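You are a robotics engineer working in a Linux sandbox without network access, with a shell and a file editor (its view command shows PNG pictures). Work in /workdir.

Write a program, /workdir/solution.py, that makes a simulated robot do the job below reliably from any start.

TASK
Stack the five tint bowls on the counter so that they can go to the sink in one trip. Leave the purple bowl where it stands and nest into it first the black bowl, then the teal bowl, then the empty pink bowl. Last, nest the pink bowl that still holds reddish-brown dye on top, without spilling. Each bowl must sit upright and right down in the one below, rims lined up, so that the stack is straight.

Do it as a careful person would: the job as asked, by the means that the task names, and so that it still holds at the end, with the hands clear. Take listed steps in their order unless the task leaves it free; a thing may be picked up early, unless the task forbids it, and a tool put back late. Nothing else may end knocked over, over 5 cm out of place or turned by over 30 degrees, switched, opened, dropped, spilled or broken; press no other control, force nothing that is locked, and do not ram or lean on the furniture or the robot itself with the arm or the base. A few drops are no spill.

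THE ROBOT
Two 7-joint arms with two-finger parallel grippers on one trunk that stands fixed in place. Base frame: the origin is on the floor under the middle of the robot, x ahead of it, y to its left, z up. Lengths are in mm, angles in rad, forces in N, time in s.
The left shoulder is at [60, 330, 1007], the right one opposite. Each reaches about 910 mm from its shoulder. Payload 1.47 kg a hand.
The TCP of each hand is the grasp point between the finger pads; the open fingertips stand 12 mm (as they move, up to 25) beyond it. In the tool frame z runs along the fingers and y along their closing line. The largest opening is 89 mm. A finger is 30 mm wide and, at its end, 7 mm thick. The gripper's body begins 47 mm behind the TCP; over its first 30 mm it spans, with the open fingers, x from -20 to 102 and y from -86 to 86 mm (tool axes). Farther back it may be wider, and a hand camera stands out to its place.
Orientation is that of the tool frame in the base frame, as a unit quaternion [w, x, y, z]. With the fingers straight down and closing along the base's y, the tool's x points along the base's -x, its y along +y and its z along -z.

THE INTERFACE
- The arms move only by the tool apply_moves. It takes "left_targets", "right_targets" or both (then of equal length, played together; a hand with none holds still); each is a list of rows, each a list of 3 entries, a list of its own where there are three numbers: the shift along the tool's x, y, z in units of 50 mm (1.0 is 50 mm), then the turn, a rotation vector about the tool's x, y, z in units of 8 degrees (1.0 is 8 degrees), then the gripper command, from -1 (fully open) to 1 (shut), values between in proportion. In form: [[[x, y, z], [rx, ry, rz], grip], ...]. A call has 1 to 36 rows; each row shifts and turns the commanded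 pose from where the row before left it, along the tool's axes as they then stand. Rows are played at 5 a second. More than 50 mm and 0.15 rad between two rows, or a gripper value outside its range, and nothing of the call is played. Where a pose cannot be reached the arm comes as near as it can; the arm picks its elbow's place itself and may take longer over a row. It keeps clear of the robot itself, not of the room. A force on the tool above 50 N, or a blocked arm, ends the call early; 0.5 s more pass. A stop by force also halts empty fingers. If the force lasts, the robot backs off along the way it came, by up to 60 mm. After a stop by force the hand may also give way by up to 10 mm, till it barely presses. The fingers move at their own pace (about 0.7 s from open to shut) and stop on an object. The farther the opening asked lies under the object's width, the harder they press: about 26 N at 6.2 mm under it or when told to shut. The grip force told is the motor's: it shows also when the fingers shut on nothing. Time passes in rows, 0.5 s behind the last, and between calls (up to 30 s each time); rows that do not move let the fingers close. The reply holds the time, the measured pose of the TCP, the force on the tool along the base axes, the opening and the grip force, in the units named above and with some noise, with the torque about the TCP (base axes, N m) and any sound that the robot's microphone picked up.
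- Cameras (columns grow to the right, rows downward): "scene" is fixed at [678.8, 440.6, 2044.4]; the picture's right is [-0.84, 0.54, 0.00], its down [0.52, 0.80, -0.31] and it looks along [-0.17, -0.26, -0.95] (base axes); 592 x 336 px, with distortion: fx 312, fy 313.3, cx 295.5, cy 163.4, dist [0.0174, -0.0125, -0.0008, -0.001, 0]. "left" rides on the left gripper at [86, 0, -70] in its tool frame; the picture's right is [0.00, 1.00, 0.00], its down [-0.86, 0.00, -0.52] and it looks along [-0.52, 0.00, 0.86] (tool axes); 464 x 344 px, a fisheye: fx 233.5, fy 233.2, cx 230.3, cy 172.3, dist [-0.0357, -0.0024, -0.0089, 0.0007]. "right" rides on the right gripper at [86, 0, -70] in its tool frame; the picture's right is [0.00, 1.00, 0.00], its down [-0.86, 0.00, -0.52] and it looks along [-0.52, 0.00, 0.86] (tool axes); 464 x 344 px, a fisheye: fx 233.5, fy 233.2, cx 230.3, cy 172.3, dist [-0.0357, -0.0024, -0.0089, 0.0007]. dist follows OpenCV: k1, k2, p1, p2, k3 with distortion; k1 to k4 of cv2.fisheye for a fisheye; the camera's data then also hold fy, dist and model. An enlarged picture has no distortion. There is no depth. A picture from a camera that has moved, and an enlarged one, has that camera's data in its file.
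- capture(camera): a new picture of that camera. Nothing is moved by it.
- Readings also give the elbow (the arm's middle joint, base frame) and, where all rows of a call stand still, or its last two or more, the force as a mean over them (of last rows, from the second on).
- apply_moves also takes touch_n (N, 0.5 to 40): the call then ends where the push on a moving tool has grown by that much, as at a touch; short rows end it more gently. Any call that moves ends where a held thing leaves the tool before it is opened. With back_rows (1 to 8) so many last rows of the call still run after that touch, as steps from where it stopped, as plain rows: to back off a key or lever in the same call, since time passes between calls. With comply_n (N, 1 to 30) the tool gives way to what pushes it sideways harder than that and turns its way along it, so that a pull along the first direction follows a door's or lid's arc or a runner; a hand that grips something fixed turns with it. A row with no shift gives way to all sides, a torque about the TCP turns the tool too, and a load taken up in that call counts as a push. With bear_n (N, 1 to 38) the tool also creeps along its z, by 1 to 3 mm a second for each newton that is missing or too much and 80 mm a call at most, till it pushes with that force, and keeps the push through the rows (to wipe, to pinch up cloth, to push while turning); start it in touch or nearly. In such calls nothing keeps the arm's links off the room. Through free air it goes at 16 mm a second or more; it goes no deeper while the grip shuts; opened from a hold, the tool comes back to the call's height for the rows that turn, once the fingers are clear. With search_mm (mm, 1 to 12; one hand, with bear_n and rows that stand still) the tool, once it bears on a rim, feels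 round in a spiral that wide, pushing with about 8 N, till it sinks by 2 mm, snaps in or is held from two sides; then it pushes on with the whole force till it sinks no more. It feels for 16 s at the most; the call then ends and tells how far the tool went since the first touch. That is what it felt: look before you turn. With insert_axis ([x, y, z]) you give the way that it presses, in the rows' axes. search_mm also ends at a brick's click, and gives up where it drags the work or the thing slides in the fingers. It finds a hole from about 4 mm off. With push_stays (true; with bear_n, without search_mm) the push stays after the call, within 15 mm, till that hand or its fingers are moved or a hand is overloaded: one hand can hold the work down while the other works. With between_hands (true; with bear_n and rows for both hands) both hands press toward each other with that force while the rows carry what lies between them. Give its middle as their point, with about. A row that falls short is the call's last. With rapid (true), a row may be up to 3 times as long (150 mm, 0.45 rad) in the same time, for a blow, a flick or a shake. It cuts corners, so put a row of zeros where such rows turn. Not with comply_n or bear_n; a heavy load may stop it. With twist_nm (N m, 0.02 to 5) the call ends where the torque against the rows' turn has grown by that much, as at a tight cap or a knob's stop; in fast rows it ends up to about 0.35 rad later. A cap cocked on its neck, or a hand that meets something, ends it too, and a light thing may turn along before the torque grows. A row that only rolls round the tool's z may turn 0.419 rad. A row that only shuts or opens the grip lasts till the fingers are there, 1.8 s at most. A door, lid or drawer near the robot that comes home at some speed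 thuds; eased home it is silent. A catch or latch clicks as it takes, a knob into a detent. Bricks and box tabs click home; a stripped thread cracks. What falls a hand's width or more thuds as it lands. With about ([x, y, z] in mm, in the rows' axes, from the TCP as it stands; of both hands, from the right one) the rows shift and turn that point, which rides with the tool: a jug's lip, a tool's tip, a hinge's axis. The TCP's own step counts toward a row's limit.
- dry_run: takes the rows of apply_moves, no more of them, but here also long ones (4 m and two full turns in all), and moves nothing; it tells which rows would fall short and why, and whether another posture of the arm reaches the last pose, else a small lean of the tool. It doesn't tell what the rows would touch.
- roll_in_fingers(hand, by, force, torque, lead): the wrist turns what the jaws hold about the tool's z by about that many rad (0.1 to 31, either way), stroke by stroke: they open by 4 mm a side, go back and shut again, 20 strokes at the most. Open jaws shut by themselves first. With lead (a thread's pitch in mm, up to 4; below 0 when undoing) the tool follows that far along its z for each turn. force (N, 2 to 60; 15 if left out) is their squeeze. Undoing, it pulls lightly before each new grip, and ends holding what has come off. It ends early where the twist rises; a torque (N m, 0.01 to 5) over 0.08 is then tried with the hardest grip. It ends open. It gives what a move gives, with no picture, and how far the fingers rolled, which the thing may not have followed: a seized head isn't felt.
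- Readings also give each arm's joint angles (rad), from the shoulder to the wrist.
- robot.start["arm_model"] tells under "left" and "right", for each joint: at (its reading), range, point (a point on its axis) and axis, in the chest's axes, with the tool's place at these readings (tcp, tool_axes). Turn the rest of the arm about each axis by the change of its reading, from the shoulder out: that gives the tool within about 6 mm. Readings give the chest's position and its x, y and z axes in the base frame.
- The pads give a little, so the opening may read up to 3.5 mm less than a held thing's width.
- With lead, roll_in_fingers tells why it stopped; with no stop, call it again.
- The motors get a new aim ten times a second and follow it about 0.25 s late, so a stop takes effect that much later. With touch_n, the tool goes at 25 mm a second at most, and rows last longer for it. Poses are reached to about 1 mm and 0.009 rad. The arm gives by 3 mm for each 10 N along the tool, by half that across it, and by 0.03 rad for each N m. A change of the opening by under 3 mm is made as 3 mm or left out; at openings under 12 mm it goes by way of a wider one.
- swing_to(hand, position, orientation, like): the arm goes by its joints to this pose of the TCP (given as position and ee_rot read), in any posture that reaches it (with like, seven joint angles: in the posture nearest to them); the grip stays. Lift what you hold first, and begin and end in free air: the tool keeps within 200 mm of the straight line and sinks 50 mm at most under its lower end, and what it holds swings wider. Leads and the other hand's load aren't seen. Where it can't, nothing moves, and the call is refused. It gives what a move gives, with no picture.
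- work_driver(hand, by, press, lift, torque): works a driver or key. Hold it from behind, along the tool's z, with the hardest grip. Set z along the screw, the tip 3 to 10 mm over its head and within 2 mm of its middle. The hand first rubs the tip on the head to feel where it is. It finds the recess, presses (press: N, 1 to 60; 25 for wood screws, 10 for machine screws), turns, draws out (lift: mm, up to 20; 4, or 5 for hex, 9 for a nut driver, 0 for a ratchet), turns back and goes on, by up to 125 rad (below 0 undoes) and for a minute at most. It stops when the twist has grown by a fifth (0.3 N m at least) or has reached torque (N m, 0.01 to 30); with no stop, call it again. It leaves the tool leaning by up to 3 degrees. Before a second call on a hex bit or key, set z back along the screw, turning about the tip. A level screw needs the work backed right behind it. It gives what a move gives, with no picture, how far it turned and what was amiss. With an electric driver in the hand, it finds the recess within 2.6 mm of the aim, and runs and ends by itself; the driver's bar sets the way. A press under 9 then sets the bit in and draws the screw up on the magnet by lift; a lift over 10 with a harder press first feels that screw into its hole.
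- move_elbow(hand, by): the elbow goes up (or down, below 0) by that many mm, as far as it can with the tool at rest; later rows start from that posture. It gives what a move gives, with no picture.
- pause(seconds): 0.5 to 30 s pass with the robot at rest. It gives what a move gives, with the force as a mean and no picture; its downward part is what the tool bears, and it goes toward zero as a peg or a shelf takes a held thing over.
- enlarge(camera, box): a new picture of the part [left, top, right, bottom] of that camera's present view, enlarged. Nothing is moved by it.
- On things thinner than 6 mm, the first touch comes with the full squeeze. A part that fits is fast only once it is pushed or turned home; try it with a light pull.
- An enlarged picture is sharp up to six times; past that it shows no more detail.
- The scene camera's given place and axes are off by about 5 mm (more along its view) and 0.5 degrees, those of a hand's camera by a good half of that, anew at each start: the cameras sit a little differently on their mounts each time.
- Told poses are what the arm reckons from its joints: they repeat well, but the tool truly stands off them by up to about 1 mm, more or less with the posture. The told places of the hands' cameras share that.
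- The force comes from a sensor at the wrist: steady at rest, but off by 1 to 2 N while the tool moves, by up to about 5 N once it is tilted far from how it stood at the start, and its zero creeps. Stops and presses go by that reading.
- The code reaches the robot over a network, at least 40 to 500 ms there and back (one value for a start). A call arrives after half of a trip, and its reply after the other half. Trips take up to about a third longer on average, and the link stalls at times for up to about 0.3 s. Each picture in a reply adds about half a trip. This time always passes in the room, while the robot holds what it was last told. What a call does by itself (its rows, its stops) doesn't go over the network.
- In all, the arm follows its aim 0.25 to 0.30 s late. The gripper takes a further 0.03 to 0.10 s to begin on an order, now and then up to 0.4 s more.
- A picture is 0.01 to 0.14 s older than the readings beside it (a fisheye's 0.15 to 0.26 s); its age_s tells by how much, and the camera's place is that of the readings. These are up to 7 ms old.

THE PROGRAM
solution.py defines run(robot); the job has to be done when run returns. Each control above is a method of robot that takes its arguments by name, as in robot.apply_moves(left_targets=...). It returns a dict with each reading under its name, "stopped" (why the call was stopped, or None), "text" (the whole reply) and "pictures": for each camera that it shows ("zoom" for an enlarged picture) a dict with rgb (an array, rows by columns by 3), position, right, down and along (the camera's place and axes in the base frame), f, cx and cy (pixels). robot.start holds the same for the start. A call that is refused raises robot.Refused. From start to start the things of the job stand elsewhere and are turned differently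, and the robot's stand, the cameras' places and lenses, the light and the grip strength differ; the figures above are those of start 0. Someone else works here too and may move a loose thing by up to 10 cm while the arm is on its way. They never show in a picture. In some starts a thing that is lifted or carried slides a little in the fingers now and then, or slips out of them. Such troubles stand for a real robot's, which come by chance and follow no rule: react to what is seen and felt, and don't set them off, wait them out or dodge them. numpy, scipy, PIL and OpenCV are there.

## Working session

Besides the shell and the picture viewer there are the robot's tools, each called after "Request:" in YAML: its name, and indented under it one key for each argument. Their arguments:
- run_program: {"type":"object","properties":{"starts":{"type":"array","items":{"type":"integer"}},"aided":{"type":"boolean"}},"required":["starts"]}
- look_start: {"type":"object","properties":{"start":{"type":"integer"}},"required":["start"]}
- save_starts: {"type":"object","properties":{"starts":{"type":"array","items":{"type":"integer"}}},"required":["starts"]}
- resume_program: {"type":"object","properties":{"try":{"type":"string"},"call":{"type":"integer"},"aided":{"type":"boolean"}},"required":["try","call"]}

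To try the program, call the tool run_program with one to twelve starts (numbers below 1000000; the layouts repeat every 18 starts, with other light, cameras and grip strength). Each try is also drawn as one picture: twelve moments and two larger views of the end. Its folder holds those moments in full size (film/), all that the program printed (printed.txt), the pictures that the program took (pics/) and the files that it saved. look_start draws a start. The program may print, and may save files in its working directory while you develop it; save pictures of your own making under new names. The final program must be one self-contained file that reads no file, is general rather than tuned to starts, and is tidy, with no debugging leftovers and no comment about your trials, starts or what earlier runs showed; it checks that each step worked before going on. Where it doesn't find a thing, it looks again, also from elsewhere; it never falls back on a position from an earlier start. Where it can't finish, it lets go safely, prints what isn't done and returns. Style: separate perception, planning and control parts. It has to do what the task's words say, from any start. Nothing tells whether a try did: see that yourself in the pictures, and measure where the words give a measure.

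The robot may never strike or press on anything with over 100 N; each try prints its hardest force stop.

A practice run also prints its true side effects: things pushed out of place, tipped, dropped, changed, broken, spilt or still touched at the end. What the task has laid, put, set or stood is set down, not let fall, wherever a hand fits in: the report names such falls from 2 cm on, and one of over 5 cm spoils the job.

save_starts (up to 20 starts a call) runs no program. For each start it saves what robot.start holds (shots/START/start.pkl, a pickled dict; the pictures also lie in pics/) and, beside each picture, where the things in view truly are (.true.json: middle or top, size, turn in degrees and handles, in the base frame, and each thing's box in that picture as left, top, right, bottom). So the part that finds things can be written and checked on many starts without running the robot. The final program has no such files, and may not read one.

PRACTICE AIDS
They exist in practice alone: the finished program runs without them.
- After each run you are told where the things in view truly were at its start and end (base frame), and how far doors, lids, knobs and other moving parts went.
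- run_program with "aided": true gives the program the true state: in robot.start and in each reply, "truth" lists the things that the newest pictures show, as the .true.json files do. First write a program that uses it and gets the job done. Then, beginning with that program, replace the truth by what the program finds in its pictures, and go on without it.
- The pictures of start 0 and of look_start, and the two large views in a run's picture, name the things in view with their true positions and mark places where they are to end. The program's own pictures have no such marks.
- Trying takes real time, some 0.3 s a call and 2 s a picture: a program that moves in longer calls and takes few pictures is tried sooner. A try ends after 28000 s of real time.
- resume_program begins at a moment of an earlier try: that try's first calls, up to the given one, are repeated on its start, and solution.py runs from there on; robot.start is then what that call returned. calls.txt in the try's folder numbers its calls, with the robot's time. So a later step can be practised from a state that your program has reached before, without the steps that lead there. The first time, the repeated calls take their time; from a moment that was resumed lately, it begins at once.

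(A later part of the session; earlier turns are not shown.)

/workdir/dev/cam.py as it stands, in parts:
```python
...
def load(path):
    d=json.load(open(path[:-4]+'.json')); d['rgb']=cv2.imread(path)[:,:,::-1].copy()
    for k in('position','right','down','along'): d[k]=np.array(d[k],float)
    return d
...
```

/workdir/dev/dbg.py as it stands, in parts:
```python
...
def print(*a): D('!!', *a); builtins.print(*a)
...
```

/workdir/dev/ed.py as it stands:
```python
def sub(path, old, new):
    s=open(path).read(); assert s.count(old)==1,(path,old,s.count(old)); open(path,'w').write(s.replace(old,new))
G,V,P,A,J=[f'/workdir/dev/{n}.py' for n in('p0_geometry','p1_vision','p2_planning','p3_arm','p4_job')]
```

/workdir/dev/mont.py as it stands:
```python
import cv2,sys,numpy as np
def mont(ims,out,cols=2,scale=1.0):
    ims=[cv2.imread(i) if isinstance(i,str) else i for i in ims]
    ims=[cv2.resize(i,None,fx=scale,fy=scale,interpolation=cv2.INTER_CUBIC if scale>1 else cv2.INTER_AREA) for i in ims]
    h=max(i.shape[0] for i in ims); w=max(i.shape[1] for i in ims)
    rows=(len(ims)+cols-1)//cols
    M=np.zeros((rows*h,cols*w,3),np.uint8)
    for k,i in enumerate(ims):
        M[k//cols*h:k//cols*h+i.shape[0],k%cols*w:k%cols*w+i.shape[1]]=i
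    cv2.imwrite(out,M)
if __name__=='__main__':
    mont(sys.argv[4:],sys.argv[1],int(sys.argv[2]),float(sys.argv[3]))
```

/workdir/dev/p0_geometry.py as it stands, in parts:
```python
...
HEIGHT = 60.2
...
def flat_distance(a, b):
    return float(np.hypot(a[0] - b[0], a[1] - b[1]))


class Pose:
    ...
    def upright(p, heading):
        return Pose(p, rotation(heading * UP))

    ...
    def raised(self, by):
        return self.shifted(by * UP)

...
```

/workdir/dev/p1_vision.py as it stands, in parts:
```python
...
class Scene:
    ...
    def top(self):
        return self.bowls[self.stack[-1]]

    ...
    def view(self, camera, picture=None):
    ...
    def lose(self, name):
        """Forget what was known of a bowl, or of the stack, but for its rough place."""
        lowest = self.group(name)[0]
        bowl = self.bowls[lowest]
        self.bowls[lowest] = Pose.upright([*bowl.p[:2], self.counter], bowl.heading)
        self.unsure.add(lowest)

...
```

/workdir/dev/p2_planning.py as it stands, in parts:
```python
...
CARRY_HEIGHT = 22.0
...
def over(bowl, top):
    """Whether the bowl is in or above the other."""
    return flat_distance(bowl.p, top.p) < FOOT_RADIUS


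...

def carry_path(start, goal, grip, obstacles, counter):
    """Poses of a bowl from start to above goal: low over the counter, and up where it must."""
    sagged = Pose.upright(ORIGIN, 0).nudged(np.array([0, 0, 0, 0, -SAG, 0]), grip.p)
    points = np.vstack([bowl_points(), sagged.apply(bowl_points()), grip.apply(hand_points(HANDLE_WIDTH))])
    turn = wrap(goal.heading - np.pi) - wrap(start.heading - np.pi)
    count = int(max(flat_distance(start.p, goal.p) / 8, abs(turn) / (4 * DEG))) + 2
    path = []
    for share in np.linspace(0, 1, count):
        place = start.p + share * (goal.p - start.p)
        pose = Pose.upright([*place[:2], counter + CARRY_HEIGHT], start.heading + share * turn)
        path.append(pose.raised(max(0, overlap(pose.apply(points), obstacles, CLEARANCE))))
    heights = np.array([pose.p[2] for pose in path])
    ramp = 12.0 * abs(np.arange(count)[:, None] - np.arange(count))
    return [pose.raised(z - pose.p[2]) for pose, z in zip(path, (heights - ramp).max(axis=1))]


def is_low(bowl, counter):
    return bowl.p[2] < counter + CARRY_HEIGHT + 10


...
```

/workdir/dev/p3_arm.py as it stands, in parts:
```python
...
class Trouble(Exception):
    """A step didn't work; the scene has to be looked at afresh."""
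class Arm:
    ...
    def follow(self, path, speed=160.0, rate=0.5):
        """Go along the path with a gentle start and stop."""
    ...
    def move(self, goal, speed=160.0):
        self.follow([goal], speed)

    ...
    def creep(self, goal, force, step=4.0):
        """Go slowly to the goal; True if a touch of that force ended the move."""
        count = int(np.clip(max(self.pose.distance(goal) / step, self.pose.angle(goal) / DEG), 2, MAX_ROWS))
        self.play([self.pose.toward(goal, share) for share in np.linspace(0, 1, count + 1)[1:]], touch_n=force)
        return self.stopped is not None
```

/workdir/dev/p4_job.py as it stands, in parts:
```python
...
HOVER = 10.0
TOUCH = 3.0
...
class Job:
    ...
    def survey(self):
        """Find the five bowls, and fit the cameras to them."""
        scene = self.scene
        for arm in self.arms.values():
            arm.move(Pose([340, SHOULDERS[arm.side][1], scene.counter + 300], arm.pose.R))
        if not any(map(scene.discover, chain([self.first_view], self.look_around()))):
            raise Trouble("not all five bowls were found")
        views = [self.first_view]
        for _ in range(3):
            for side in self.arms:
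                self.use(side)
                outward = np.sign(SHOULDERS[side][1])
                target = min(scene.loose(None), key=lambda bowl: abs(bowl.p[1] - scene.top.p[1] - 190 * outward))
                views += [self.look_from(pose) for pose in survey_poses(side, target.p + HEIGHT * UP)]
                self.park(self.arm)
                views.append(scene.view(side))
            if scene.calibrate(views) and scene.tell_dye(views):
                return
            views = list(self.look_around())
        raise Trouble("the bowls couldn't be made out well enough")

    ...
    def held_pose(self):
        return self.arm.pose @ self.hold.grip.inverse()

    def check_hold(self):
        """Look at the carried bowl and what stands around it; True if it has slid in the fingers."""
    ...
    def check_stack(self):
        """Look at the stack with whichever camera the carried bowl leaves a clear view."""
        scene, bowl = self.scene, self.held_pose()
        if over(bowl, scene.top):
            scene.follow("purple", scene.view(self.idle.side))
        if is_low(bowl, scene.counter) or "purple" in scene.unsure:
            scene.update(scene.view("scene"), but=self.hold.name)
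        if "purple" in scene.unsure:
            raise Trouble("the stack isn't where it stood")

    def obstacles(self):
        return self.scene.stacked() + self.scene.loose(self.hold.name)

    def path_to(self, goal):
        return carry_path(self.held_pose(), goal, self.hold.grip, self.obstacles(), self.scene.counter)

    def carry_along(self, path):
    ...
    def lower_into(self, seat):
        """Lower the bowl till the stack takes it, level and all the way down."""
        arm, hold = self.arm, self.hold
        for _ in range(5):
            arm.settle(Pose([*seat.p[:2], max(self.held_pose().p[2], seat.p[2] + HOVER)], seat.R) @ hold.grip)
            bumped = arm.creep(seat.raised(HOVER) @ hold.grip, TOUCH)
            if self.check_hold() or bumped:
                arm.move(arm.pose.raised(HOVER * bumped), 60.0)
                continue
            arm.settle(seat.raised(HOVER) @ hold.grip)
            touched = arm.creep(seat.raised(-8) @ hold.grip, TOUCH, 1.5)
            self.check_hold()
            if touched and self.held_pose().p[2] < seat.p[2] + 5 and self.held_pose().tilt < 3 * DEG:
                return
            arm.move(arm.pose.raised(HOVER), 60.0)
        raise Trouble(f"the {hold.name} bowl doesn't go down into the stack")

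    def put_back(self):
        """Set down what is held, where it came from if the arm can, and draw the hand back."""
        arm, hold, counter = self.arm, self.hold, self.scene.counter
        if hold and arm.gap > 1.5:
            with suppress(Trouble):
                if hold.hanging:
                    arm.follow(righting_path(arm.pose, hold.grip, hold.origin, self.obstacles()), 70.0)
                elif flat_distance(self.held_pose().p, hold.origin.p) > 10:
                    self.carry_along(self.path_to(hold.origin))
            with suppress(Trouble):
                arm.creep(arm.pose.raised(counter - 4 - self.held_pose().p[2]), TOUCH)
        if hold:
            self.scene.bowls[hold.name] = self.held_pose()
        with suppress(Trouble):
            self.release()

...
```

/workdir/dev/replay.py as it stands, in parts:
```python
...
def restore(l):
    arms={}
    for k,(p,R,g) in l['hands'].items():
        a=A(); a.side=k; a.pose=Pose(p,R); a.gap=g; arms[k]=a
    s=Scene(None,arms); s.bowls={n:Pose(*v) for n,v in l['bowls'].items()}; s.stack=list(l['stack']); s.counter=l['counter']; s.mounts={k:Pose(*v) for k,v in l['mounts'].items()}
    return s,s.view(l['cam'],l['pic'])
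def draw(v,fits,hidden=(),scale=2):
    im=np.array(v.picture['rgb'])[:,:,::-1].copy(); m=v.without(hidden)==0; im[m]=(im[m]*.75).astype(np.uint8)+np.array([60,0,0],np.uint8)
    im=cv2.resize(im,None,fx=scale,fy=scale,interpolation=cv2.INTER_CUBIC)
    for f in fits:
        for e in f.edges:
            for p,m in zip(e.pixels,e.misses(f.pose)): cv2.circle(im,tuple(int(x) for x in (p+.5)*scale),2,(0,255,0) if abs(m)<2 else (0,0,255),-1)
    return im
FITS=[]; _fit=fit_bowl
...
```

Request:
run_program:
  starts: [33,23,28,32]
  aided: true

```text
start 33: the program ran to its end; ended at 472 s after 272 calls; force stops 0; side effects: none; picture: runs/016_start33/film.png
truly, at the start (base frame, mm): black tint bowl middle [601.0, 266.0, 936.0], turned 19.0 degrees; purple tint bowl top [611.0, 31.0, 909.0], turned -7.0 degrees; teal tint bowl middle [596.0, -140.0, 936.0], turned 0.0 degrees; black bowl top [584.0, 260.0, 909.0], turned 19.0 degrees; pink tint bowl middle [594.0, 510.0, 936.0], turned 66.0 degrees; teal bowl top [577.0, -140.0, 909.0], turned 0.0 degrees; pink tint bowl middle [597.0, -369.0, 936.0], turned -90.0 degrees; pink tint bowl top [586.0, 493.0, 909.0], turned 66.0 degrees; purple tint bowl middle [629.0, 29.0, 936.0], turned -7.0 degrees
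truly, at the end (base frame, mm): black tint bowl middle [596.0, 21.0, 950.0], turned 137.0 degrees; teal tint bowl middle [601.0, -9.0, 963.0], turned -116.0 degrees; black bowl top [609.0, 9.0, 923.0], turned 137.0 degrees; pink tint bowl middle [606.0, 25.0, 978.0], turned 100.0 degrees; teal bowl top [609.0, 9.0, 937.0], turned -116.0 degrees; pink tint bowl middle [600.0, -10.0, 992.0], turned -116.0 degrees; pink tint bowl top [609.0, 7.0, 951.0], turned 100.0 degrees; second purple clip jaw middle [747.0, 370.0, 917.0], turned to -0.0 degrees (shut 0.0, open 28.0); purple sectioning clip middle [746.0, 368.0, 910.0], turned -110.0 degrees; black tint brush middle [766.0, -325.0, 908.0], turned -86.0 degrees; first purple clip jaw middle [777.0, 229.0, 917.0], turned to -0.0 degrees (shut 0.0, open 28.0); purple sectioning clip middle [777.0, 228.0, 910.0], turned -80.0 degrees; tint drawer middle [688.0, 262.0, 770.0], slid to 0.0 (shut 0.0, open 352.0); measuring beaker middle [830.0, 560.0, 955.0], turned -90.0 degrees; purple tint bowl middle [627.0, 6.0, 936.0], turned -7.0 degrees; foil drawer middle [688.0, -163.0, 770.0], slid to 0.0 (shut 0.0, open 352.0)
truly, parts that move: foil drawer slides from 0 (shut) to 352 (open) mm: 0 at the start, 0 to 0 on the way, 0 at the end; second purple clip jaw turns from 0 (shut) to 28 (open) degrees: -0 at the start, -0 to -0 on the way, -0 at the end; first purple clip jaw turns from 0 (shut) to 28 (open) degrees: -0 at the start, -0 to -0 on the way, -0 at the end; tint drawer slides from 0 (shut) to 352 (open) mm: 0 at the start, 0 to 0 on the way, 0 at the end; color scale tare button slides from 0 (shut) to 2 (open) mm: -0 at the start, -0 to -0 on the way, -0 at the end; top roller drawer slides from 0 (shut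) to 352 (open) mm: 0 at the start, 0 to 0 on the way, 0 at the end; color mixer start button slides from 0 (shut) to 3 (open) mm: -0 at the start, -0 to -0 on the way, -0 at the end; top perm drawer slides from 0 (shut) to 352 (open) mm: 0 at the start, 0 to 0 on the way, 0 at the end
Trying again: the black bowl isn't as it was seen before.
Trying again: the pink bowl doesn't go down into the stack.
Trying again: the dye bowl isn't as it was seen before.
The five bowls are stacked.

start 23: the program ran to its end; ended at 420 s after 238 calls; force stops 0; side effects: none; picture: runs/016_start23/film.png
truly, at the start (base frame, mm): black tint bowl middle [636.0, 254.0, 936.0], turned 36.0 degrees; purple tint bowl top [740.0, 19.0, 909.0], turned 0.0 degrees; teal tint bowl middle [699.0, -174.0, 936.0], turned 165.0 degrees; black bowl top [621.0, 243.0, 909.0], turned 36.0 degrees; pink tint bowl middle [711.0, 520.0, 936.0], turned 77.0 degrees; teal bowl top [717.0, -179.0, 909.0], turned 165.0 degrees; pink tint bowl middle [703.0, -413.0, 936.0], turned -25.0 degrees; pink tint bowl top [707.0, 502.0, 909.0], turned 77.0 degrees
truly, at the end (base frame, mm): black tint bowl middle [735.0, 37.0, 949.0], turned 108.0 degrees; teal tint bowl middle [735.0, 1.0, 964.0], turned -107.0 degrees; black bowl top [741.0, 18.0, 923.0], turned 108.0 degrees; pink tint bowl middle [725.0, 29.0, 978.0], turned 146.0 degrees; teal bowl top [741.0, 19.0, 937.0], turned -107.0 degrees; pink tint bowl middle [726.0, 8.0, 992.0], turned -142.0 degrees; pink tint bowl top [740.0, 19.0, 951.0], turned 146.0 degrees; second purple clip jaw middle [850.0, 338.0, 917.0], turned to -0.0 degrees (shut 0.0, open 28.0); purple sectioning clip middle [849.0, 336.0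, 910.0], turned -110.0 degrees; tint drawer middle [738.0, 262.0, 770.0], slid to 0.0 (shut 0.0, open 352.0); black tint brush middle [869.0, -356.0, 908.0], turned -86.0 degrees; foil drawer middle [738.0, -163.0, 770.0], slid to 0.0 (shut 0.0, open 352.0); measuring beaker middle [880.0, 560.0, 955.0], turned -90.0 degrees
truly, parts that move: foil drawer slides from 0 (shut) to 352 (open) mm: 0 at the start, 0 to 0 on the way, 0 at the end; second purple clip jaw turns from 0 (shut) to 28 (open) degrees: -0 at the start, -0 to -0 on the way, -0 at the end; first purple clip jaw turns from 0 (shut) to 28 (open) degrees: -0 at the start, -0 to -0 on the way, -0 at the end; tint drawer slides from 0 (shut) to 352 (open) mm: 0 at the start, 0 to 0 on the way, 0 at the end; color scale tare button slides from 0 (shut) to 2 (open) mm: -0 at the start, -0 to -0 on the way, -0 at the end; color mixer start button slides from 0 (shut) to 3 (open) mm: -0 at the start, -0 to -0 on the way, -0 at the end; top roller drawer slides from 0 (shut) to 352 (open) mm: 0 at the start, 0 to 0 on the way, 0 at the end; top perm drawer slides from 0 (shut) to 352 (open) mm: 0 at the start, 0 to 0 on the way, 0 at the end
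Trying again: the black bowl has moved.
Trying again: the dye bowl has moved.
The five bowls are stacked.

start 28: the program ran to its end; ended at 368 s after 192 calls; force stops 0; side effects: none; picture: runs/016_start28/film.png
truly, at the start (base frame, mm): black tint bowl middle [630.0, 296.0, 936.0], turned 77.0 degrees; purple tint bowl top [689.0, 50.0, 909.0], turned 0.0 degrees; teal tint bowl middle [639.0, -133.0, 936.0], turned -111.0 degrees; black bowl top [626.0, 278.0, 909.0], turned 77.0 degrees; pink tint bowl middle [684.0, 531.0, 936.0], turned 0.0 degrees; teal bowl top [646.0, -116.0, 909.0], turned -111.0 degrees; pink tint bowl middle [603.0, -395.0, 936.0], turned 95.0 degrees; pink tint bowl top [665.0, 531.0, 909.0], turned 0.0 degrees; purple tint bowl middle [708.0, 50.0, 936.0], turned 0.0 degrees
truly, at the end (base frame, mm): black tint bowl middle [683.0, 65.0, 949.0], turned 110.0 degrees; teal tint bowl middle [683.0, 30.0, 964.0], turned -107.0 degrees; black bowl top [690.0, 47.0, 923.0], turned 110.0 degrees; pink tint bowl middle [673.0, 58.0, 977.0], turned 145.0 degrees; teal bowl top [690.0, 47.0, 937.0], turned -107.0 degrees; pink tint bowl middle [673.0, 36.0, 992.0], turned -142.0 degrees; pink tint bowl top [689.0, 48.0, 951.0], turned 145.0 degrees; second purple clip jaw middle [799.0, 369.0, 917.0], turned to -0.0 degrees (shut 0.0, open 28.0); purple sectioning clip middle [798.0, 367.0, 910.0], turned -110.0 degrees; black tint brush middle [818.0, -325.0, 908.0], turned -86.0 degrees; first purple clip jaw middle [829.0, 229.0, 917.0], turned to -0.0 degrees (shut 0.0, open 28.0); purple sectioning clip middle [829.0, 227.0, 910.0], turned -80.0 degrees; tint drawer middle [738.0, 262.0, 770.0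], slid to 0.0 (shut 0.0, open 352.0); foil drawer middle [738.0, -163.0, 770.0], slid to 0.0 (shut 0.0, open 352.0); measuring beaker middle [880.0, 560.0, 955.0], turned -90.0 degrees; purple tint bowl middle [708.0, 47.0, 936.0], turned 1.0 degrees
truly, parts that move: foil drawer slides from 0 (shut) to 352 (open) mm: 0 at the start, 0 to 0 on the way, 0 at the end; second purple clip jaw turns from 0 (shut) to 28 (open) degrees: -0 at the start, -0 to -0 on the way, -0 at the end; first purple clip jaw turns from 0 (shut) to 28 (open) degrees: -0 at the start, -0 to -0 on the way, -0 at the end; tint drawer slides from 0 (shut) to 352 (open) mm: 0 at the start, 0 to 0 on the way, 0 at the end; color mixer start button slides from 0 (shut) to 3 (open) mm: -0 at the start, -0 to -0 on the way, -0 at the end; color scale tare button slides from 0 (shut) to 2 (open) mm: -0 at the start, -0 to -0 on the way, -0 at the end; top roller drawer slides from 0 (shut) to 352 (open) mm: 0 at the start, 0 to 0 on the way, 0 at the end; top perm drawer slides from 0 (shut) to 352 (open) mm: 0 at the start, 0 to 0 on the way, 0 at the end
Trying again: the black bowl has moved.
Trying again: the dye bowl has moved.
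The five bowls are stacked.

start 32: the program ran to its end; ended at 397 s after 226 calls; force stops 0; side effects: none; picture: runs/016_start32/film.png
truly, at the start (base frame, mm): black tint bowl middle [664.0, 246.0, 936.0], turned -11.0 degrees; purple tint bowl top [743.0, 51.0, 909.0], turned -162.0 degrees; teal tint bowl middle [709.0, -140.0, 936.0], turned -167.0 degrees; black bowl top [646.0, 249.0, 909.0], turned -11.0 degrees; pink tint bowl middle [617.0, 491.0, 936.0], turned -81.0 degrees; teal bowl top [727.0, -136.0, 909.0], turned -167.0 degrees; pink tint bowl middle [698.0, -327.0, 936.0], turned -162.0 degrees; pink tint bowl top [614.0, 509.0, 909.0], turned -81.0 degrees
truly, at the end (base frame, mm): black tint bowl middle [736.0, 58.0, 950.0], turned 122.0 degrees; teal tint bowl middle [734.0, 27.0, 963.0], turned -130.0 degrees; black bowl top [747.0, 43.0, 923.0], turned 122.0 degrees; pink tint bowl middle [736.0, 57.0, 978.0], turned 122.0 degrees; teal bowl top [746.0, 43.0, 937.0], turned -130.0 degrees; pink tint bowl middle [734.0, 27.0, 992.0], turned -130.0 degrees; pink tint bowl top [746.0, 42.0, 951.0], turned 122.0 degrees; second purple clip jaw middle [850.0, 383.0, 917.0], turned to -0.0 degrees (shut 0.0, open 28.0); purple sectioning clip middle [849.0, 381.0, 910.0], turned -110.0 degrees; tint drawer middle [738.0, 312.0, 770.0], slid to 0.0 (shut 0.0, open 352.0); black tint brush middle [869.0, -312.0, 908.0], turned -86.0 degrees; first purple clip jaw middle [880.0, 242.0, 917.0], turned to -0.0 degrees (shut 0.0, open 28.0)
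truly, parts that move: foil drawer slides from 0 (shut) to 352 (open) mm: 0 at the start, 0 to 0 on the way, 0 at the end; second purple clip jaw turns from 0 (shut) to 28 (open) degrees: -0 at the start, -0 to -0 on the way, -0 at the end; first purple clip jaw turns from 0 (shut) to 28 (open) degrees: -0 at the start, -0 to -0 on the way, -0 at the end; tint drawer slides from 0 (shut) to 352 (open) mm: 0 at the start, 0 to 0 on the way, 0 at the end; color mixer start button slides from 0 (shut) to 3 (open) mm: -0 at the start, -0 to -0 on the way, -0 at the end; color scale tare button slides from 0 (shut) to 2 (open) mm: -0 at the start, -0 to -0 on the way, -0 at the end; color mixer whisk turns from 0 (shut) to 360 (open) degrees: -0 at the start, -0 to -0 on the way, -0 at the end; top roller drawer slides from 0 (shut) to 352 (open) mm: 0 at the start, 0 to 0 on the way, 0 at the end
Trying again: the black bowl has moved.
Trying again: the stack isn't where it stood.
Trying again: the dye bowl has moved.
The five bowls are stacked.
```

```bash
cd /workdir && for s in 33 32 28 23; do echo "=== $s"; grep -v "      q " runs/016_start$s/dbg.txt | grep -A22 "FAULT purple" | grep -v "pic " | cut -c1-150; done
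```

```text
=== 33
FAULT purple [77.1 41.7  0. ] 14
   hold  teal err [ 1.1  0.6 -0.8] 0.1 tilt 0.0/0 lean 45.1 z 8.5
      stack seen scene purple err [-1.   1.5 -0.8] -0.2 tilt 0.0/?
      MOVED? purple scene [-75.5 -40.1   0. ] 14 purple err [-1.   1.5 -0.8] -0.2 tilt 0.0/?
   hold  teal err [ 0.6  0.6 -0.7] 0.3 tilt 0.3/0 lean 45.1 z 50.6
   hold  teal err [ 0.5  0.4 -0.8] -0.5 tilt 0.0/0 lean 45.1 z 88.6
   hold  teal err [ 0.4  0.3 -1.2] -0.1 tilt 0.1/0 lean 45.1 z 88.1
   hold  teal err [-0.2  0.7 -0.7] -0.2 tilt 0.1/0 lean 45.1 z 88.6
   over black err [-0.5  1.1 -1.3] -0.2 tilt 0.0/0 rel 108
   hold  teal err [ 0.4  0.5 -1.4] -0.2 tilt 0.1/0 lean 45.1 z 22.9
      stop: stopped in row 9 (right hand): the force on the tool changed [567.7 -59.5 991.2] [0.7 0.9 2.5] 24.0
   hold  teal err [ 0.6  0.6 -0.5] 0.1 tilt 0.3/0 lean 45.1 z 13.8
   in stack True teal err [ 0.1 -0.1 -1. ] 0.1 tilt 0.9/0 [-1.1  0.2 14.3] [ 0.6 -0.7 57.3]
--
FAULT purple [ 31.6 -31.1   0. ] 6
   hold  pink err [-0.3 -0.5 -1.3] -0.3 tilt 0.1/0 lean 45.0 z 88.5
   hold  pink err [-0.3 -0.9 -1.6] -0.1 tilt 0.0/0 lean 45.0 z 88.3
   hold  pink err [-1.  -0.8 -1.6] -0.5 tilt 0.3/0 lean 45.0 z 89.2
   hold  pink err [-0.  -1.  -1.2] 0.5 tilt 0.4/0 lean 45.0 z 88.6
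   over teal err [ 31.7 -31.2  -1.8] 5.7 tilt 0.0/0 rel -138
      stop: stopped in row 11 (left hand): the force on the tool changed [ 612.4   93.8 1048.2] [0.4 0.  0.3] 24.0
   hold  pink err [-0.1 -0.8 -2.1] 0.0 tilt 0.5/1 lean 45.0 z 55.8
      stop: stopped in row 5 (left hand): the force on the tool changed  [ 613.3   95.  1047.4] [ 1.2 -0.4  0.1] 24.0
   hold  pink err [-0.3 -1.  -2.8] 0.5 tilt 0.4/2 lean 45.0 z 55.0
      stop: stopped in row 5 (left hand): the force on the tool changed  [ 613.2   95.9 1047.1] [ 0.6  0.  -0.1] 24.0
   hold SLID pink err [ 0.5 -0.8 -1.4] -0.3 tilt 1.3/2 lean 43.6 z 56.4
      stop: stopped in row 5 (left hand): the force on the tool changed  [ 613.    94.3 1047.7] [ 0.7 -0.1  0. ] 24.0
   hold  pink err [-0.4 -0.5 -2.6] -0.3 tilt 0.3/2 lean 43.6 z 55.2
=== 32
FAULT purple [-66.6   8.5   0. ] -14
      stack seen right purple err [ 4.5  2.9 -0.6] -14.9 tilt 0.0/?
      MOVED? purple right [72.5 -5.8  0. ] 0 purple err [ 4.5  2.9 -0.6] -14.9 tilt 0.0/?
   hold  teal err [-0.5 -1.4 -0.7] -0.1 tilt 0.0/0 lean 44.8 z 8.4
      stack seen scene purple err [-0.1 -2.6 -0.6] -1.9 tilt 0.0/?
      MOVED? purple scene [-4.6 -5.5  0. ] 13 purple err [-0.1 -2.6 -0.6] -1.9 tilt 0.0/?
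      stack seen right purple err [-0.1 -2.6 -0.6] -1.9 tilt 0.0/?
   hold  teal err [-0.2 -0.4 -0.1] 0.7 tilt 0.2/0 lean 44.8 z 39.0
   hold  teal err [-0.1 -0.4 -0.2] 0.5 tilt 0.1/0 lean 44.8 z 87.9
   hold  teal err [ 0.5 -0.5 -0.8] 0.7 tilt 0.3/0 lean 44.8 z 89.3
   hold  teal err [-0.  -0.8 -0.2] -0.2 tilt 0.2/0 lean 44.8 z 88.9
      stack seen left purple err [-0.1 -2.6 -0.6] -1.9 tilt 0.0/?
   over black err [-0.5 -3.3 -1.1] -0.9 tilt 0.0/0 rel 107
   hold  teal err [ 0.6 -1.  -0. ] -0.1 tilt 0.0/0 lean 44.8 z 23.1
      stop: stopped in row 9 (right hand): the force on the tool changed [681.2 -32.6 991.7] [0.4 0.4 0.9] 24.1
--
FAULT purple [29.3 19.1  0. ] 2
   hold  pink err [-1.9  0.9 -0.5] 0.3 tilt 0.2/0 lean 45.1 z 75.2
   hold  pink err [-1.9  1.1 -0.3] -0.4 tilt 0.3/0 lean 45.1 z 88.4
   hold  pink err [-2.   1.  -1.3] 0.1 tilt 0.4/0 lean 45.1 z 88.3
      stack seen right purple err [ 0.8  0.  -0.6] 1.0 tilt 0.0/?
      MOVED? purple right [-27.8 -18.4   0. ] 0 purple err [ 0.8  0.  -0.6] 1.0 tilt 0.0/?
      stack NOT seen scene purple err [ 0.8  0.  -0.6] 1.0 tilt 0.0/?
!! Trying again: the stack isn't where it stood.
      stop: stopped in row 6 (left hand): the force on the tool changed  [630.  407.1 965.4] [ 0.4 -0.1  0.1] 24.1
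      stack seen scene purple err [-0.1 -2.3 -0.6] -1.9 tilt 0.0/?
== pink left Pick 0 45
      SWING left [ 0.   0.2 -0.   1.3 -0.   1.7 -0. ] 277.3
   approach pink err [ 1.1 -2.2 -0.6] -0.2 tilt 0.0/0
   gap 24.1
=== 28
FAULT purple [32.4 -9.5  0. ] 23
   hold  teal err [0.7 1.6 0.1] 0.5 tilt 0.0/0 lean 45.1 z 8.0
      stack seen scene purple err [-0.4  1.1 -0.4] 0.6 tilt 0.0/?
      MOVED? purple scene [-31.2  10.3   0. ] 23 purple err [-0.4  1.1 -0.4] 0.6 tilt 0.0/?
   hold  teal err [ 0.6  1.  -1. ] 0.4 tilt 0.3/0 lean 45.1 z 56.8
   hold  teal err [ 0.5  1.7 -0.6] 0.5 tilt 0.1/0 lean 45.1 z 88.3
   hold  teal err [ 1.   1.5 -0.8] 0.0 tilt 0.4/0 lean 45.1 z 89.1
   hold  teal err [ 0.2  1.4 -0.7] 0.0 tilt 0.5/1 lean 45.1 z 88.2
   hold  teal err [ 0.9  1.  -0.2] 0.6 tilt 0.1/0 lean 45.1 z 88.6
   over black err [-0.7  0.5 -0.9] -0.4 tilt 0.0/0 rel 144
   hold  teal err [ 1.1  1.7 -1.4] 0.5 tilt 0.1/0 lean 45.1 z 23.5
      stop: stopped in row 10 (right hand): the force on the tool change [660.8 -48.2 992.7] [ 2.   0.5 -0.9] 24.0
--
FAULT purple [-43.7 -17.9   0. ] -7
      stack seen left purple err [-2.2  2.3 -0.4] 1.0 tilt 0.0/?
      MOVED? purple left [41.9 19.   0. ] 8 purple err [-2.2  2.3 -0.4] 1.0 tilt 0.0/?
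   hold  pink err [ 0.4 -0.3 -0.6] -0.2 tilt 0.1/0 lean 45.1 z 83.7
   hold  pink err [ 0.2 -0.8 -1.4] -0.2 tilt 0.2/0 lean 45.1 z 88.9
   hold  pink err [-0.  -0.9 -1.5] -0.1 tilt 0.1/0 lean 45.1 z 87.9
      stack seen right purple err [-2.2  2.3 -0.4] 1.0 tilt 0.0/?
   hold  pink err [-0.3 -0.7 -1.1] 0.1 tilt 0.1/0 lean 45.1 z 88.3
      stack seen right purple err [-2.2  2.3 -0.4] 1.0 tilt 0.0/?
   over teal err [-1.6  2.6 -1.4] 1.0 tilt 0.0/1 rel -107
   hold  pink err [ 0.1 -0.4 -1.4] 0.1 tilt 0.1/0 lean 45.1 z 24.0
      stop: stopped in row 10 (left hand): the force on the tool changed [ 605.8  103.2 1008.6] [ 0.2 -3.   0.9] 24.0
   hold  pink err [-0.2 -1.1 -1.7] 0.0 tilt 0.2/0 lean 45.1 z 14.6
   in stack True pink err [-0.1 -0.9 -1.2] -0.5 tilt 1.3/1 [ 0.4 -0.5 14.2] [-1.   0.7 57.3]
=== 23
FAULT purple [-40.3 -30.4   0. ] -1
   hold  teal err [ 0.1 -1.4  0.1] 0.5 tilt 0.1/0 lean 45.2 z 8.3
      stack seen scene purple err [-1.3  2.4 -0.8] 0.7 tilt 0.0/?
      MOVED? purple scene [39.2 34.4  0. ] 2 purple err [-1.3  2.4 -0.8] 0.7 tilt 0.0/?
   hold  teal err [ 0.3 -1.1  0. ] 0.3 tilt 0.2/0 lean 45.2 z 8.3
      stack seen scene purple err [-1.3  2.4 -0.8] 0.7 tilt 0.0/?
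      stack seen right purple err [-1.3  2.4 -0.8] 0.7 tilt 0.0/?
   hold  teal err [ 0.6 -0.3  0.4] 0.2 tilt 0.1/0 lean 45.2 z 63.7
   hold  teal err [ 0.5 -0.2 -0.2] -0.3 tilt 0.2/0 lean 45.2 z 88.1
   hold  teal err [ 0.1 -0.3  0.3] 0.3 tilt 0.2/0 lean 45.2 z 88.6
   hold  teal err [ 0.7 -0.5  0.5] 0.1 tilt 0.4/0 lean 45.2 z 88.8
   over black err [-1.   2.  -0.3] 0.7 tilt 0.0/1 rel 145
   hold  teal err [-0.2 -0.5  0.3] 0.5 tilt 0.2/0 lean 45.2 z 23.6
--
FAULT purple [ 19.3 -36.3   0. ] -4
      stack seen left purple err [-0.8  0.1 -0.8] 1.7 tilt 0.0/?
      MOVED? purple left [-19.8  36.6   0. ] 5 purple err [-0.8  0.1 -0.8] 1.7 tilt 0.0/?
   hold  pink err [-0.3 -0.4 -0.4] -0.9 tilt 0.5/0 lean 45.0 z 74.4
   hold  pink err [ 0.1 -0.3 -1.3] -0.2 tilt 0.5/1 lean 45.0 z 87.5
   hold  pink err [-0.3  0.  -1.2] -0.8 tilt 0.2/0 lean 45.0 z 88.6
      stack seen right purple err [-0.8  0.1 -0.8] 1.7 tilt 0.0/?
   hold  pink err [ 0.5 -0.4 -1.4] -0.6 tilt 0.5/0 lean 45.0 z 89.4
      stack seen right purple err [-0.8  0.1 -0.8] 1.7 tilt 0.0/?
   over teal err [-0.2  0.4 -1.8] 0.7 tilt 0.0/1 rel -107
   hold  pink err [-0.2 -0.  -1.2] -0.8 tilt 0.4/0 lean 45.0 z 22.5
      stop: stopped in row 10 (left hand): the force on the tool changed [ 657.    74.7 1005.4] [ 1.2 -0.4  0.5] 24.0
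   hold  pink err [ 1.   0.3 -1.3] -0.1 tilt 0.6/1 lean 45.0 z 14.5
   in stack True pink err [ 1.3 -0.2 -1.2] 0.2 tilt 1.1/1 [ 1.5 -0.7 14.6] [-1.1  0.1 57.3]
```

```bash
cd /workdir && python3 - <<'E'
import pickle,glob,numpy as np
np.set_printoptions(precision=1,suppress=True)
for d in sorted(glob.glob('runs/01[56]_start*')):
    L=pickle.load(open(d+'/log.pkl','rb')); last=None; o=[]
    for i,l in enumerate(L):
        if 'true' in l and 'purple' in l['true']:
            p=l['true']['purple'][0]
            if last is not None and np.linalg.norm(p-last)>1.9: o.append((i,(p-last)[:2].tolist()))
            last=p
    print(d,o)
E
for d in runs/015_start*; do grep -v "      q " $d/dbg.txt | grep -B1 "   over " | grep -v "over \|--" | awk '{printf "%s ", ($1=="stack")?"seen":"NO"}'; echo; done
```

```text
runs/015_start19 []
runs/015_start20 []
runs/015_start21 [(85, [-3.0, 3.0]), (87, [3.0, 0.0]), (88, [1.0, -2.0])]
runs/015_start22 [(26, [0.0, -3.0]), (44, [-2.0, -1.0])]
runs/015_start23 [(34, [2.0, 0.0])]
runs/015_start25 [(26, [0.0, 2.0]), (28, [2.0, 0.0]), (47, [-1.0, -4.0])]
runs/015_start27 [(73, [1.0, -3.0])]
runs/015_start28 [(21, [0.0, -3.0]), (34, [-2.0, -1.0])]
runs/015_start29 [(23, [-1.0, 2.0])]
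runs/015_start32 [(26, [1.0, -4.0])]
runs/015_start33 []
runs/015_start34 [(21, [1.0, 2.0]), (37, [-2.0, -2.0])]
runs/016_start23 [(44, [-1.0, 2.0])]
runs/016_start28 [(24, [1.0, -4.0])]
runs/016_start32 [(29, [1.0, -4.0]), (42, [1.0, -2.0]), (73, [1.0, -3.0])]
runs/016_start33 [(29, [0.0, -2.0]), (68, [-1.0, -21.0])]
seen NO seen NO 
seen seen seen NO 
seen seen seen seen seen seen 
seen NO seen NO 
seen NO NO seen NO 
seen NO seen NO 
seen NO NO NO seen 
seen NO seen NO 
seen seen NO NO 
seen NO seen seen 
seen seen seen 
seen seen seen seen 
```

```bash
cd /workdir && args=""; for s in 19 22 25 28; do for i in $(grep -v "      q " runs/015_start$s/dbg.txt | grep -B1 "   over " | grep "pic " | awk '{print $2}'); do args="$args 015_start$s:$i:purple"; done; done; echo $args; cat > dev/t_idle.py <<'E'
from replay import *
ims=[]
for arg in sys.argv[1:]:
    run_,i,n=arg.split(':'); l=pickle.load(open(f'runs/{run_}/log.pkl','rb'))[int(i)]; s,v=restore(l); FITS.clear(); old=s.bowls[n]
    r=s.follow(n,v); print(arg,r,s.bowls[n].p-old.p,[(f.count,round(f.share,2),f.pose.p-old.p) for f,_ in FITS])
    ims.append(draw(v,[FITS[0][0]],FITS[0][1],1.5))
mont(ims,'pics/a.png',3)
E
python3 dev/t_idle.py $args
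```

```text
015_start19:46:purple 015_start19:87:purple 015_start22:43:purple 015_start22:77:purple 015_start25:45:purple 015_start25:79:purple 015_start28:32:purple 015_start28:70:purple
015_start19:46:purple False [0. 0. 0.] [(10, 0.3, array([ 3.1, -3. , -0.3])), (15, 0.31, array([ 1.8, -1.7, -0.5])), (0, 0.0, array([-24.,  76.,   0.]))]
015_start19:87:purple False [0. 0. 0.] [(0, 0.0, array([0., 0., 0.])), (0, 0.0, array([  64., -116.,    0.]))]
015_start22:43:purple False [0. 0. 0.] [(9, 0.26, array([ 1.9, -4.5,  0.1])), (13, 0.27, array([-0.1,  0.1,  2.5])), (17, 0.24, array([178. ,  37. ,   1.5]))]
015_start22:77:purple False [0. 0. 0.] [(19, 0.46, array([-0.8, -0.6,  1. ])), (0, 0.0, array([  76., -104.,    0.]))]
015_start25:45:purple False [0. 0. 0.] [(14, 0.42, array([ 5.5, -1.5, -0.4])), (16, 0.33, array([ 5. , -2. , -1.3])), (0, 0.0, array([-32.,  80.,   0.]))]
015_start25:79:purple False [0. 0. 0.] [(13, 0.48, array([ 3.8, -7.3, -2. ])), (0, 0.0, array([  68., -112.,    0.]))]
015_start28:32:purple False [0. 0. 0.] [(11, 0.34, array([ 6.2, -5.3, -0.7])), (15, 0.31, array([ 2.6, -1.7, -0.9]))]
015_start28:70:purple False [0. 0. 0.] [(7, 0.29, array([ 10.1, -21.5,  -0.3])), (0, 0.0, array([  60., -116.,    0.]))]
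```

View /workdir/pics/a.png

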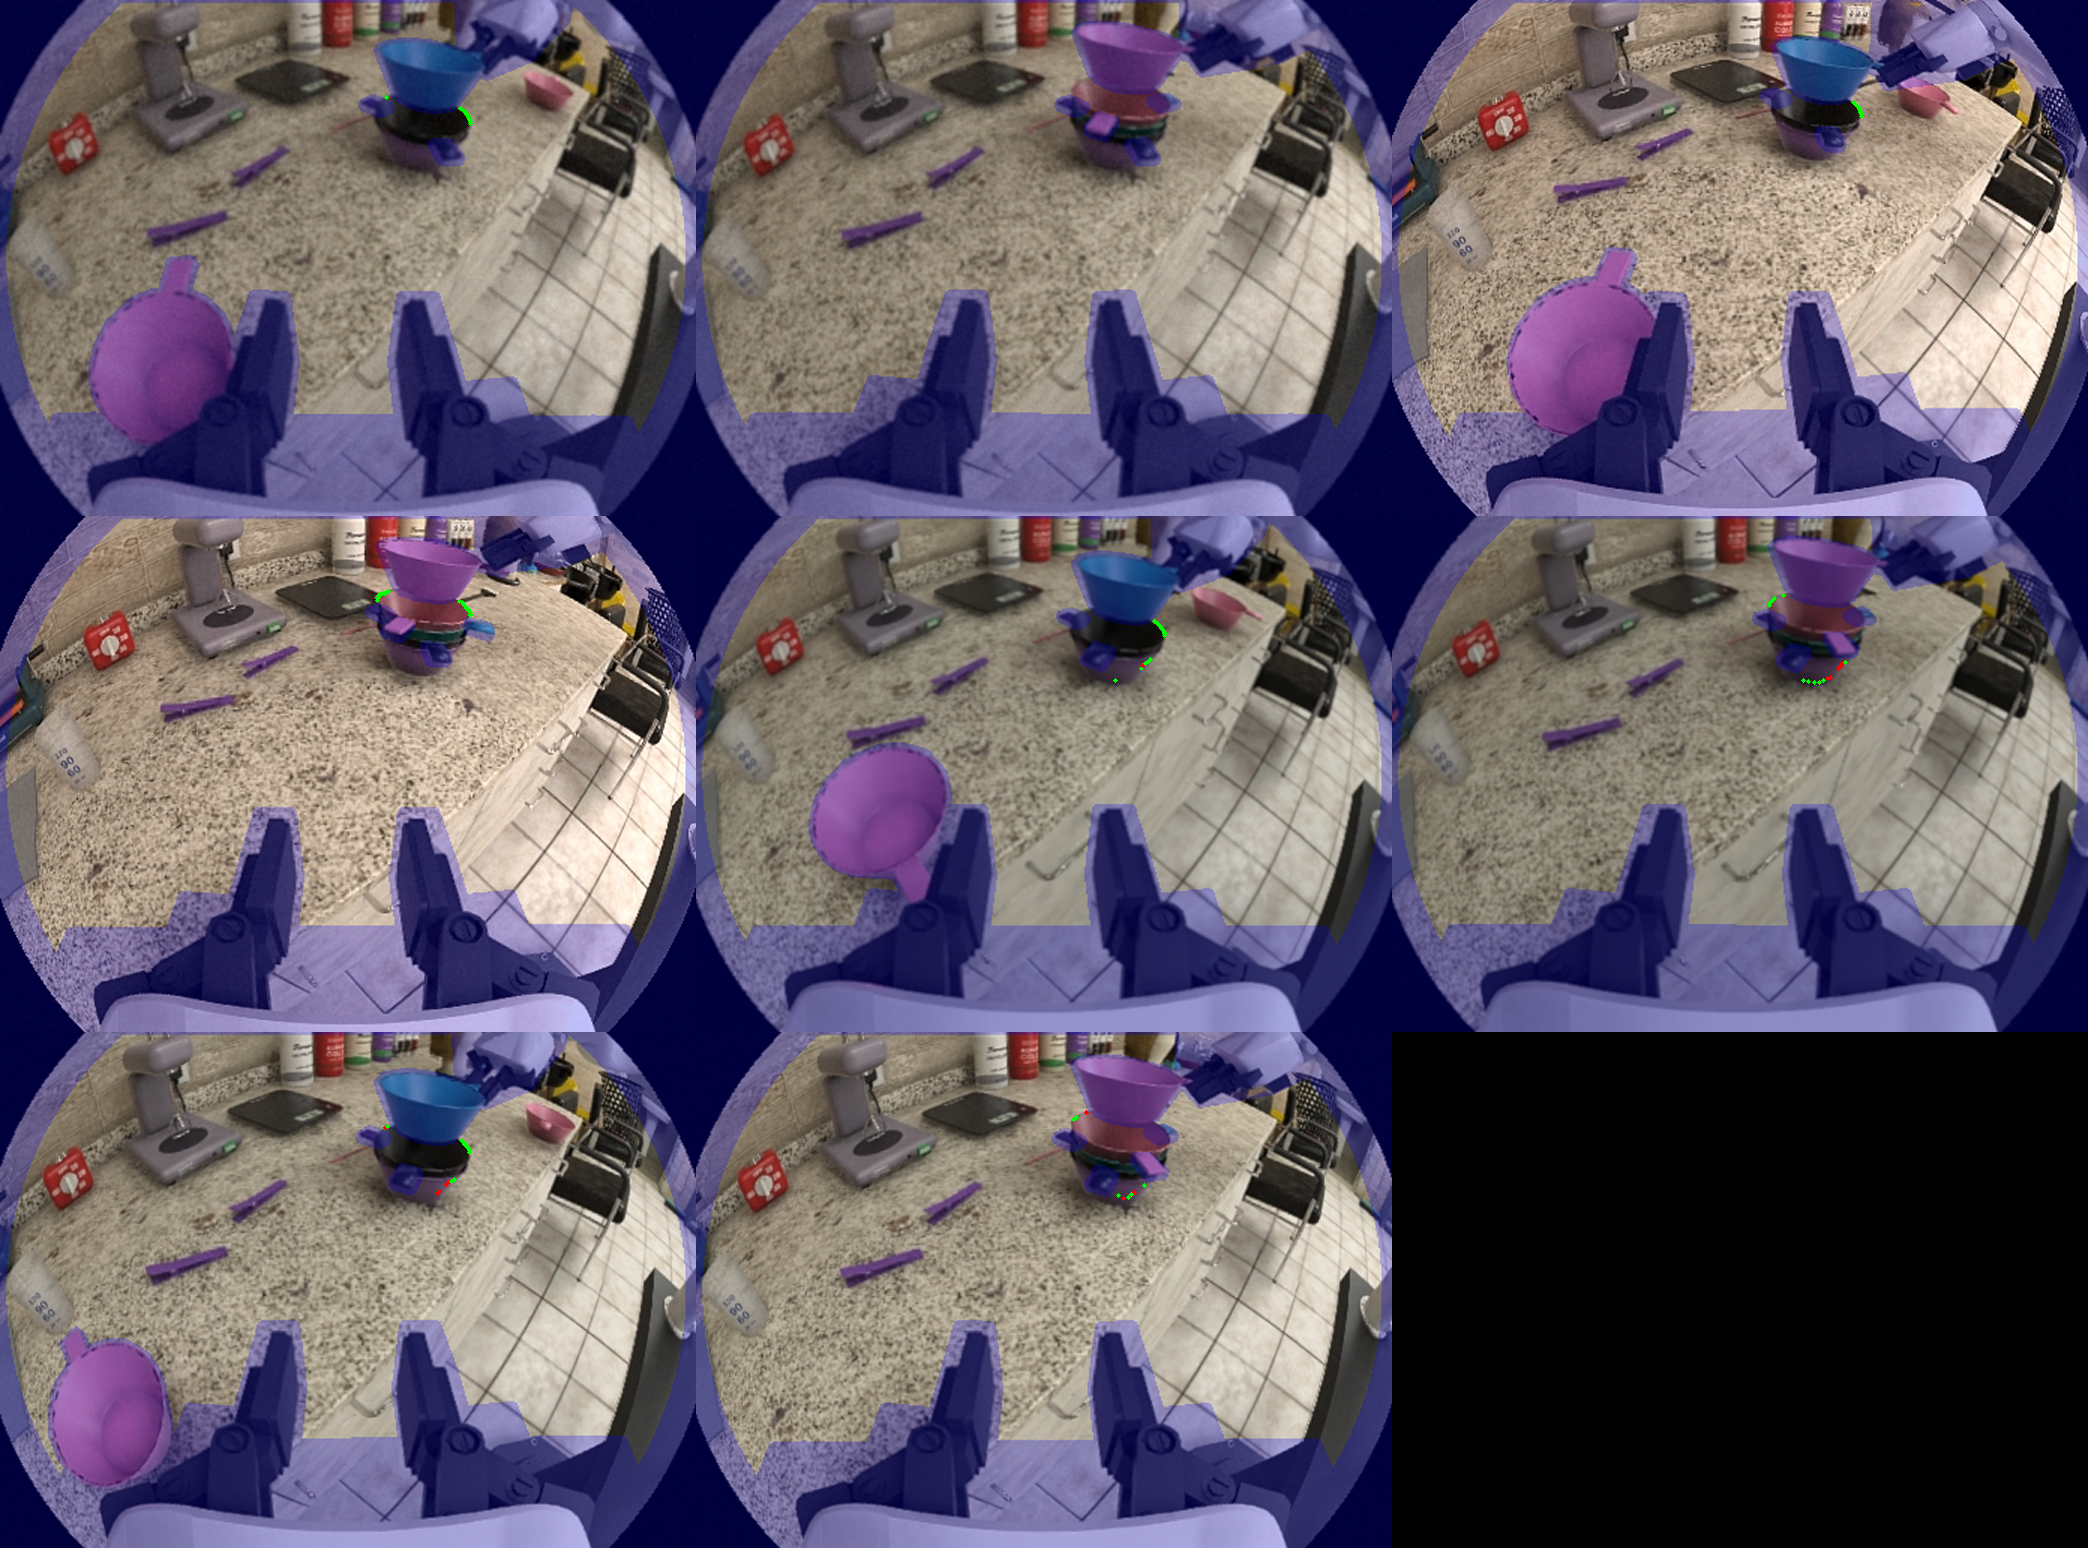

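```bash
cd /workdir && python3 - <<'E'
import pickle,glob,numpy as np
np.set_printoptions(precision=0,suppress=True)
n=0
for d in sorted(glob.glob('runs/*_start*')):
    try: L=pickle.load(open(d+'/log.pkl','rb'))
    except Exception: continue
    n+=1; last={}; o=[]
    for i,l in enumerate(L):
        if not isinstance(l,dict) or 'true' not in l or not l.get('hands'): continue
        for k,(p,h) in l['true'].items():
            near=min(np.linalg.norm(v[0]-p) for v in l['hands'].values())
            if k in last and np.linalg.norm(p-last[k][0])>12 and near>200 and last[k][1]>200: o.append((i,k,(p-last[k][0]).round().tolist()))
            last[k]=(p,near)
        for t in l.get('truth') or []:
            if 'bowl' in t['name']: continue
            p=np.array(t.get('centre',t.get('top',[0,0,0])),float); k=t['name']
            ps=last.setdefault(k,[])
            if ps and min(np.linalg.norm(p-q) for q in ps)>12 and 'clip' not in k: o.append((i,k,(p-ps[-1]).round().tolist()))
            ps.append(p)
    if o: print(d,o[:6])
print(n)
E
grep -c . /dev/null; for d in runs/01[3456]_start*; do grep -v "      q \|pic " $d/dbg.txt | grep -A1 "   over " | grep stop | sed "s|^|$d|" | cut -c1-150; done
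```

```text
runs/008_start12 [(65, 'black', [31.0, 42.0, -1.0]), (65, 'purple', [32.0, 42.0, 0.0])]
runs/014_start12 [(1, 'black', [11.0, 8.0, 1.0]), (1, 'purple', [10.0, 7.0, 0.0])]
47
0
runs/016_start33      stop: stopped in row 11 (left hand): the force on the tool changed [ 612.4   93.8 1048.2] [0.4 0.  0.3] 24.0
```

```bash
cd /workdir/dev && python3 - <<'E'
from ed import *
sub(P,'''def carry_path(start, goal, grip, obstacles, counter):
    """Poses of a bowl from start to above goal: low over the counter, and up where it must."""''','''def carry_path(start, goal, grip, obstacles, lowest):
    """Poses of a bowl from start to above goal: at the lowest height, and up where it must."""''')
sub(P,"Pose.upright([*place[:2], counter + CARRY_HEIGHT], start","Pose.upright([*place[:2], lowest], start")
sub(J,'''        return carry_path(self.held_pose(), goal, self.hold.grip, self.obstacles(), self.scene.counter)
''','''        """The carried bowl's way; above all the bowls if the stack's place is in doubt."""
        scene = self.scene
        floor = scene.top.p[2] + HEIGHT if "purple" in scene.unsure else scene.counter
        return carry_path(self.held_pose(), goal, self.hold.grip, self.obstacles(), floor + CARRY_HEIGHT)
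''')
sub(J,'''        scene, bowl = self.scene, self.held_pose()
        if over(bowl, scene.top):
            scene.follow("purple", scene.view(self.idle.side))
        if is_low(bowl, scene.counter) or "purple" in scene.unsure:
''','''        scene = self.scene
        low = is_low(self.held_pose(), scene.counter)
        if not low:
            scene.follow("purple", scene.view(self.idle.side))
        if low or "purple" in scene.unsure:
''')
sub(J,'''            bumped = arm.creep(seat.raised(HOVER) @ hold.grip, TOUCH)
            if self.check_hold() or bumped:
                arm.move(arm.pose.raised(HOVER * bumped), 60.0)
                continue
''','''            if arm.creep(seat.raised(HOVER) @ hold.grip, TOUCH):
                arm.move(arm.pose.raised(HOVER), 60.0)
                self.check_hold()
                self.scene.lose("purple")
                raise Trouble(f"the {hold.name} bowl met the stack too early")
            if self.check_hold():
                continue
''')
sub(J,'''                elif flat_distance(self.held_pose().p, hold.origin.p) > 10:''','''                elif flat_distance(self.held_pose().p, hold.origin.p) > 10:''')
E
grep -n "def put_back" -A18 p4_job.py
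```

```text
255:    def put_back(self):
256-        """Set down what is held, where it came from if the arm can, and draw the hand back."""
257-        arm, hold, counter = self.arm, self.hold, self.scene.counter
258-        if hold and arm.gap > 1.5:
259-            with suppress(Trouble):
260-                if hold.hanging:
261-                    arm.follow(righting_path(arm.pose, hold.grip, hold.origin, self.obstacles()), 70.0)
262-                elif flat_distance(self.held_pose().p, hold.origin.p) > 10:
263-                    self.carry_along(self.path_to(hold.origin))
264-            with suppress(Trouble):
265-                arm.creep(arm.pose.raised(counter - 4 - self.held_pose().p[2]), TOUCH)
266-        if hold:
267-            self.scene.bowls[hold.name] = self.held_pose()
268-        with suppress(Trouble):
269-            self.release()
270-
271-    # ------------------------------------------------------------------ the job
272-
273-    def refresh(self, name):
```

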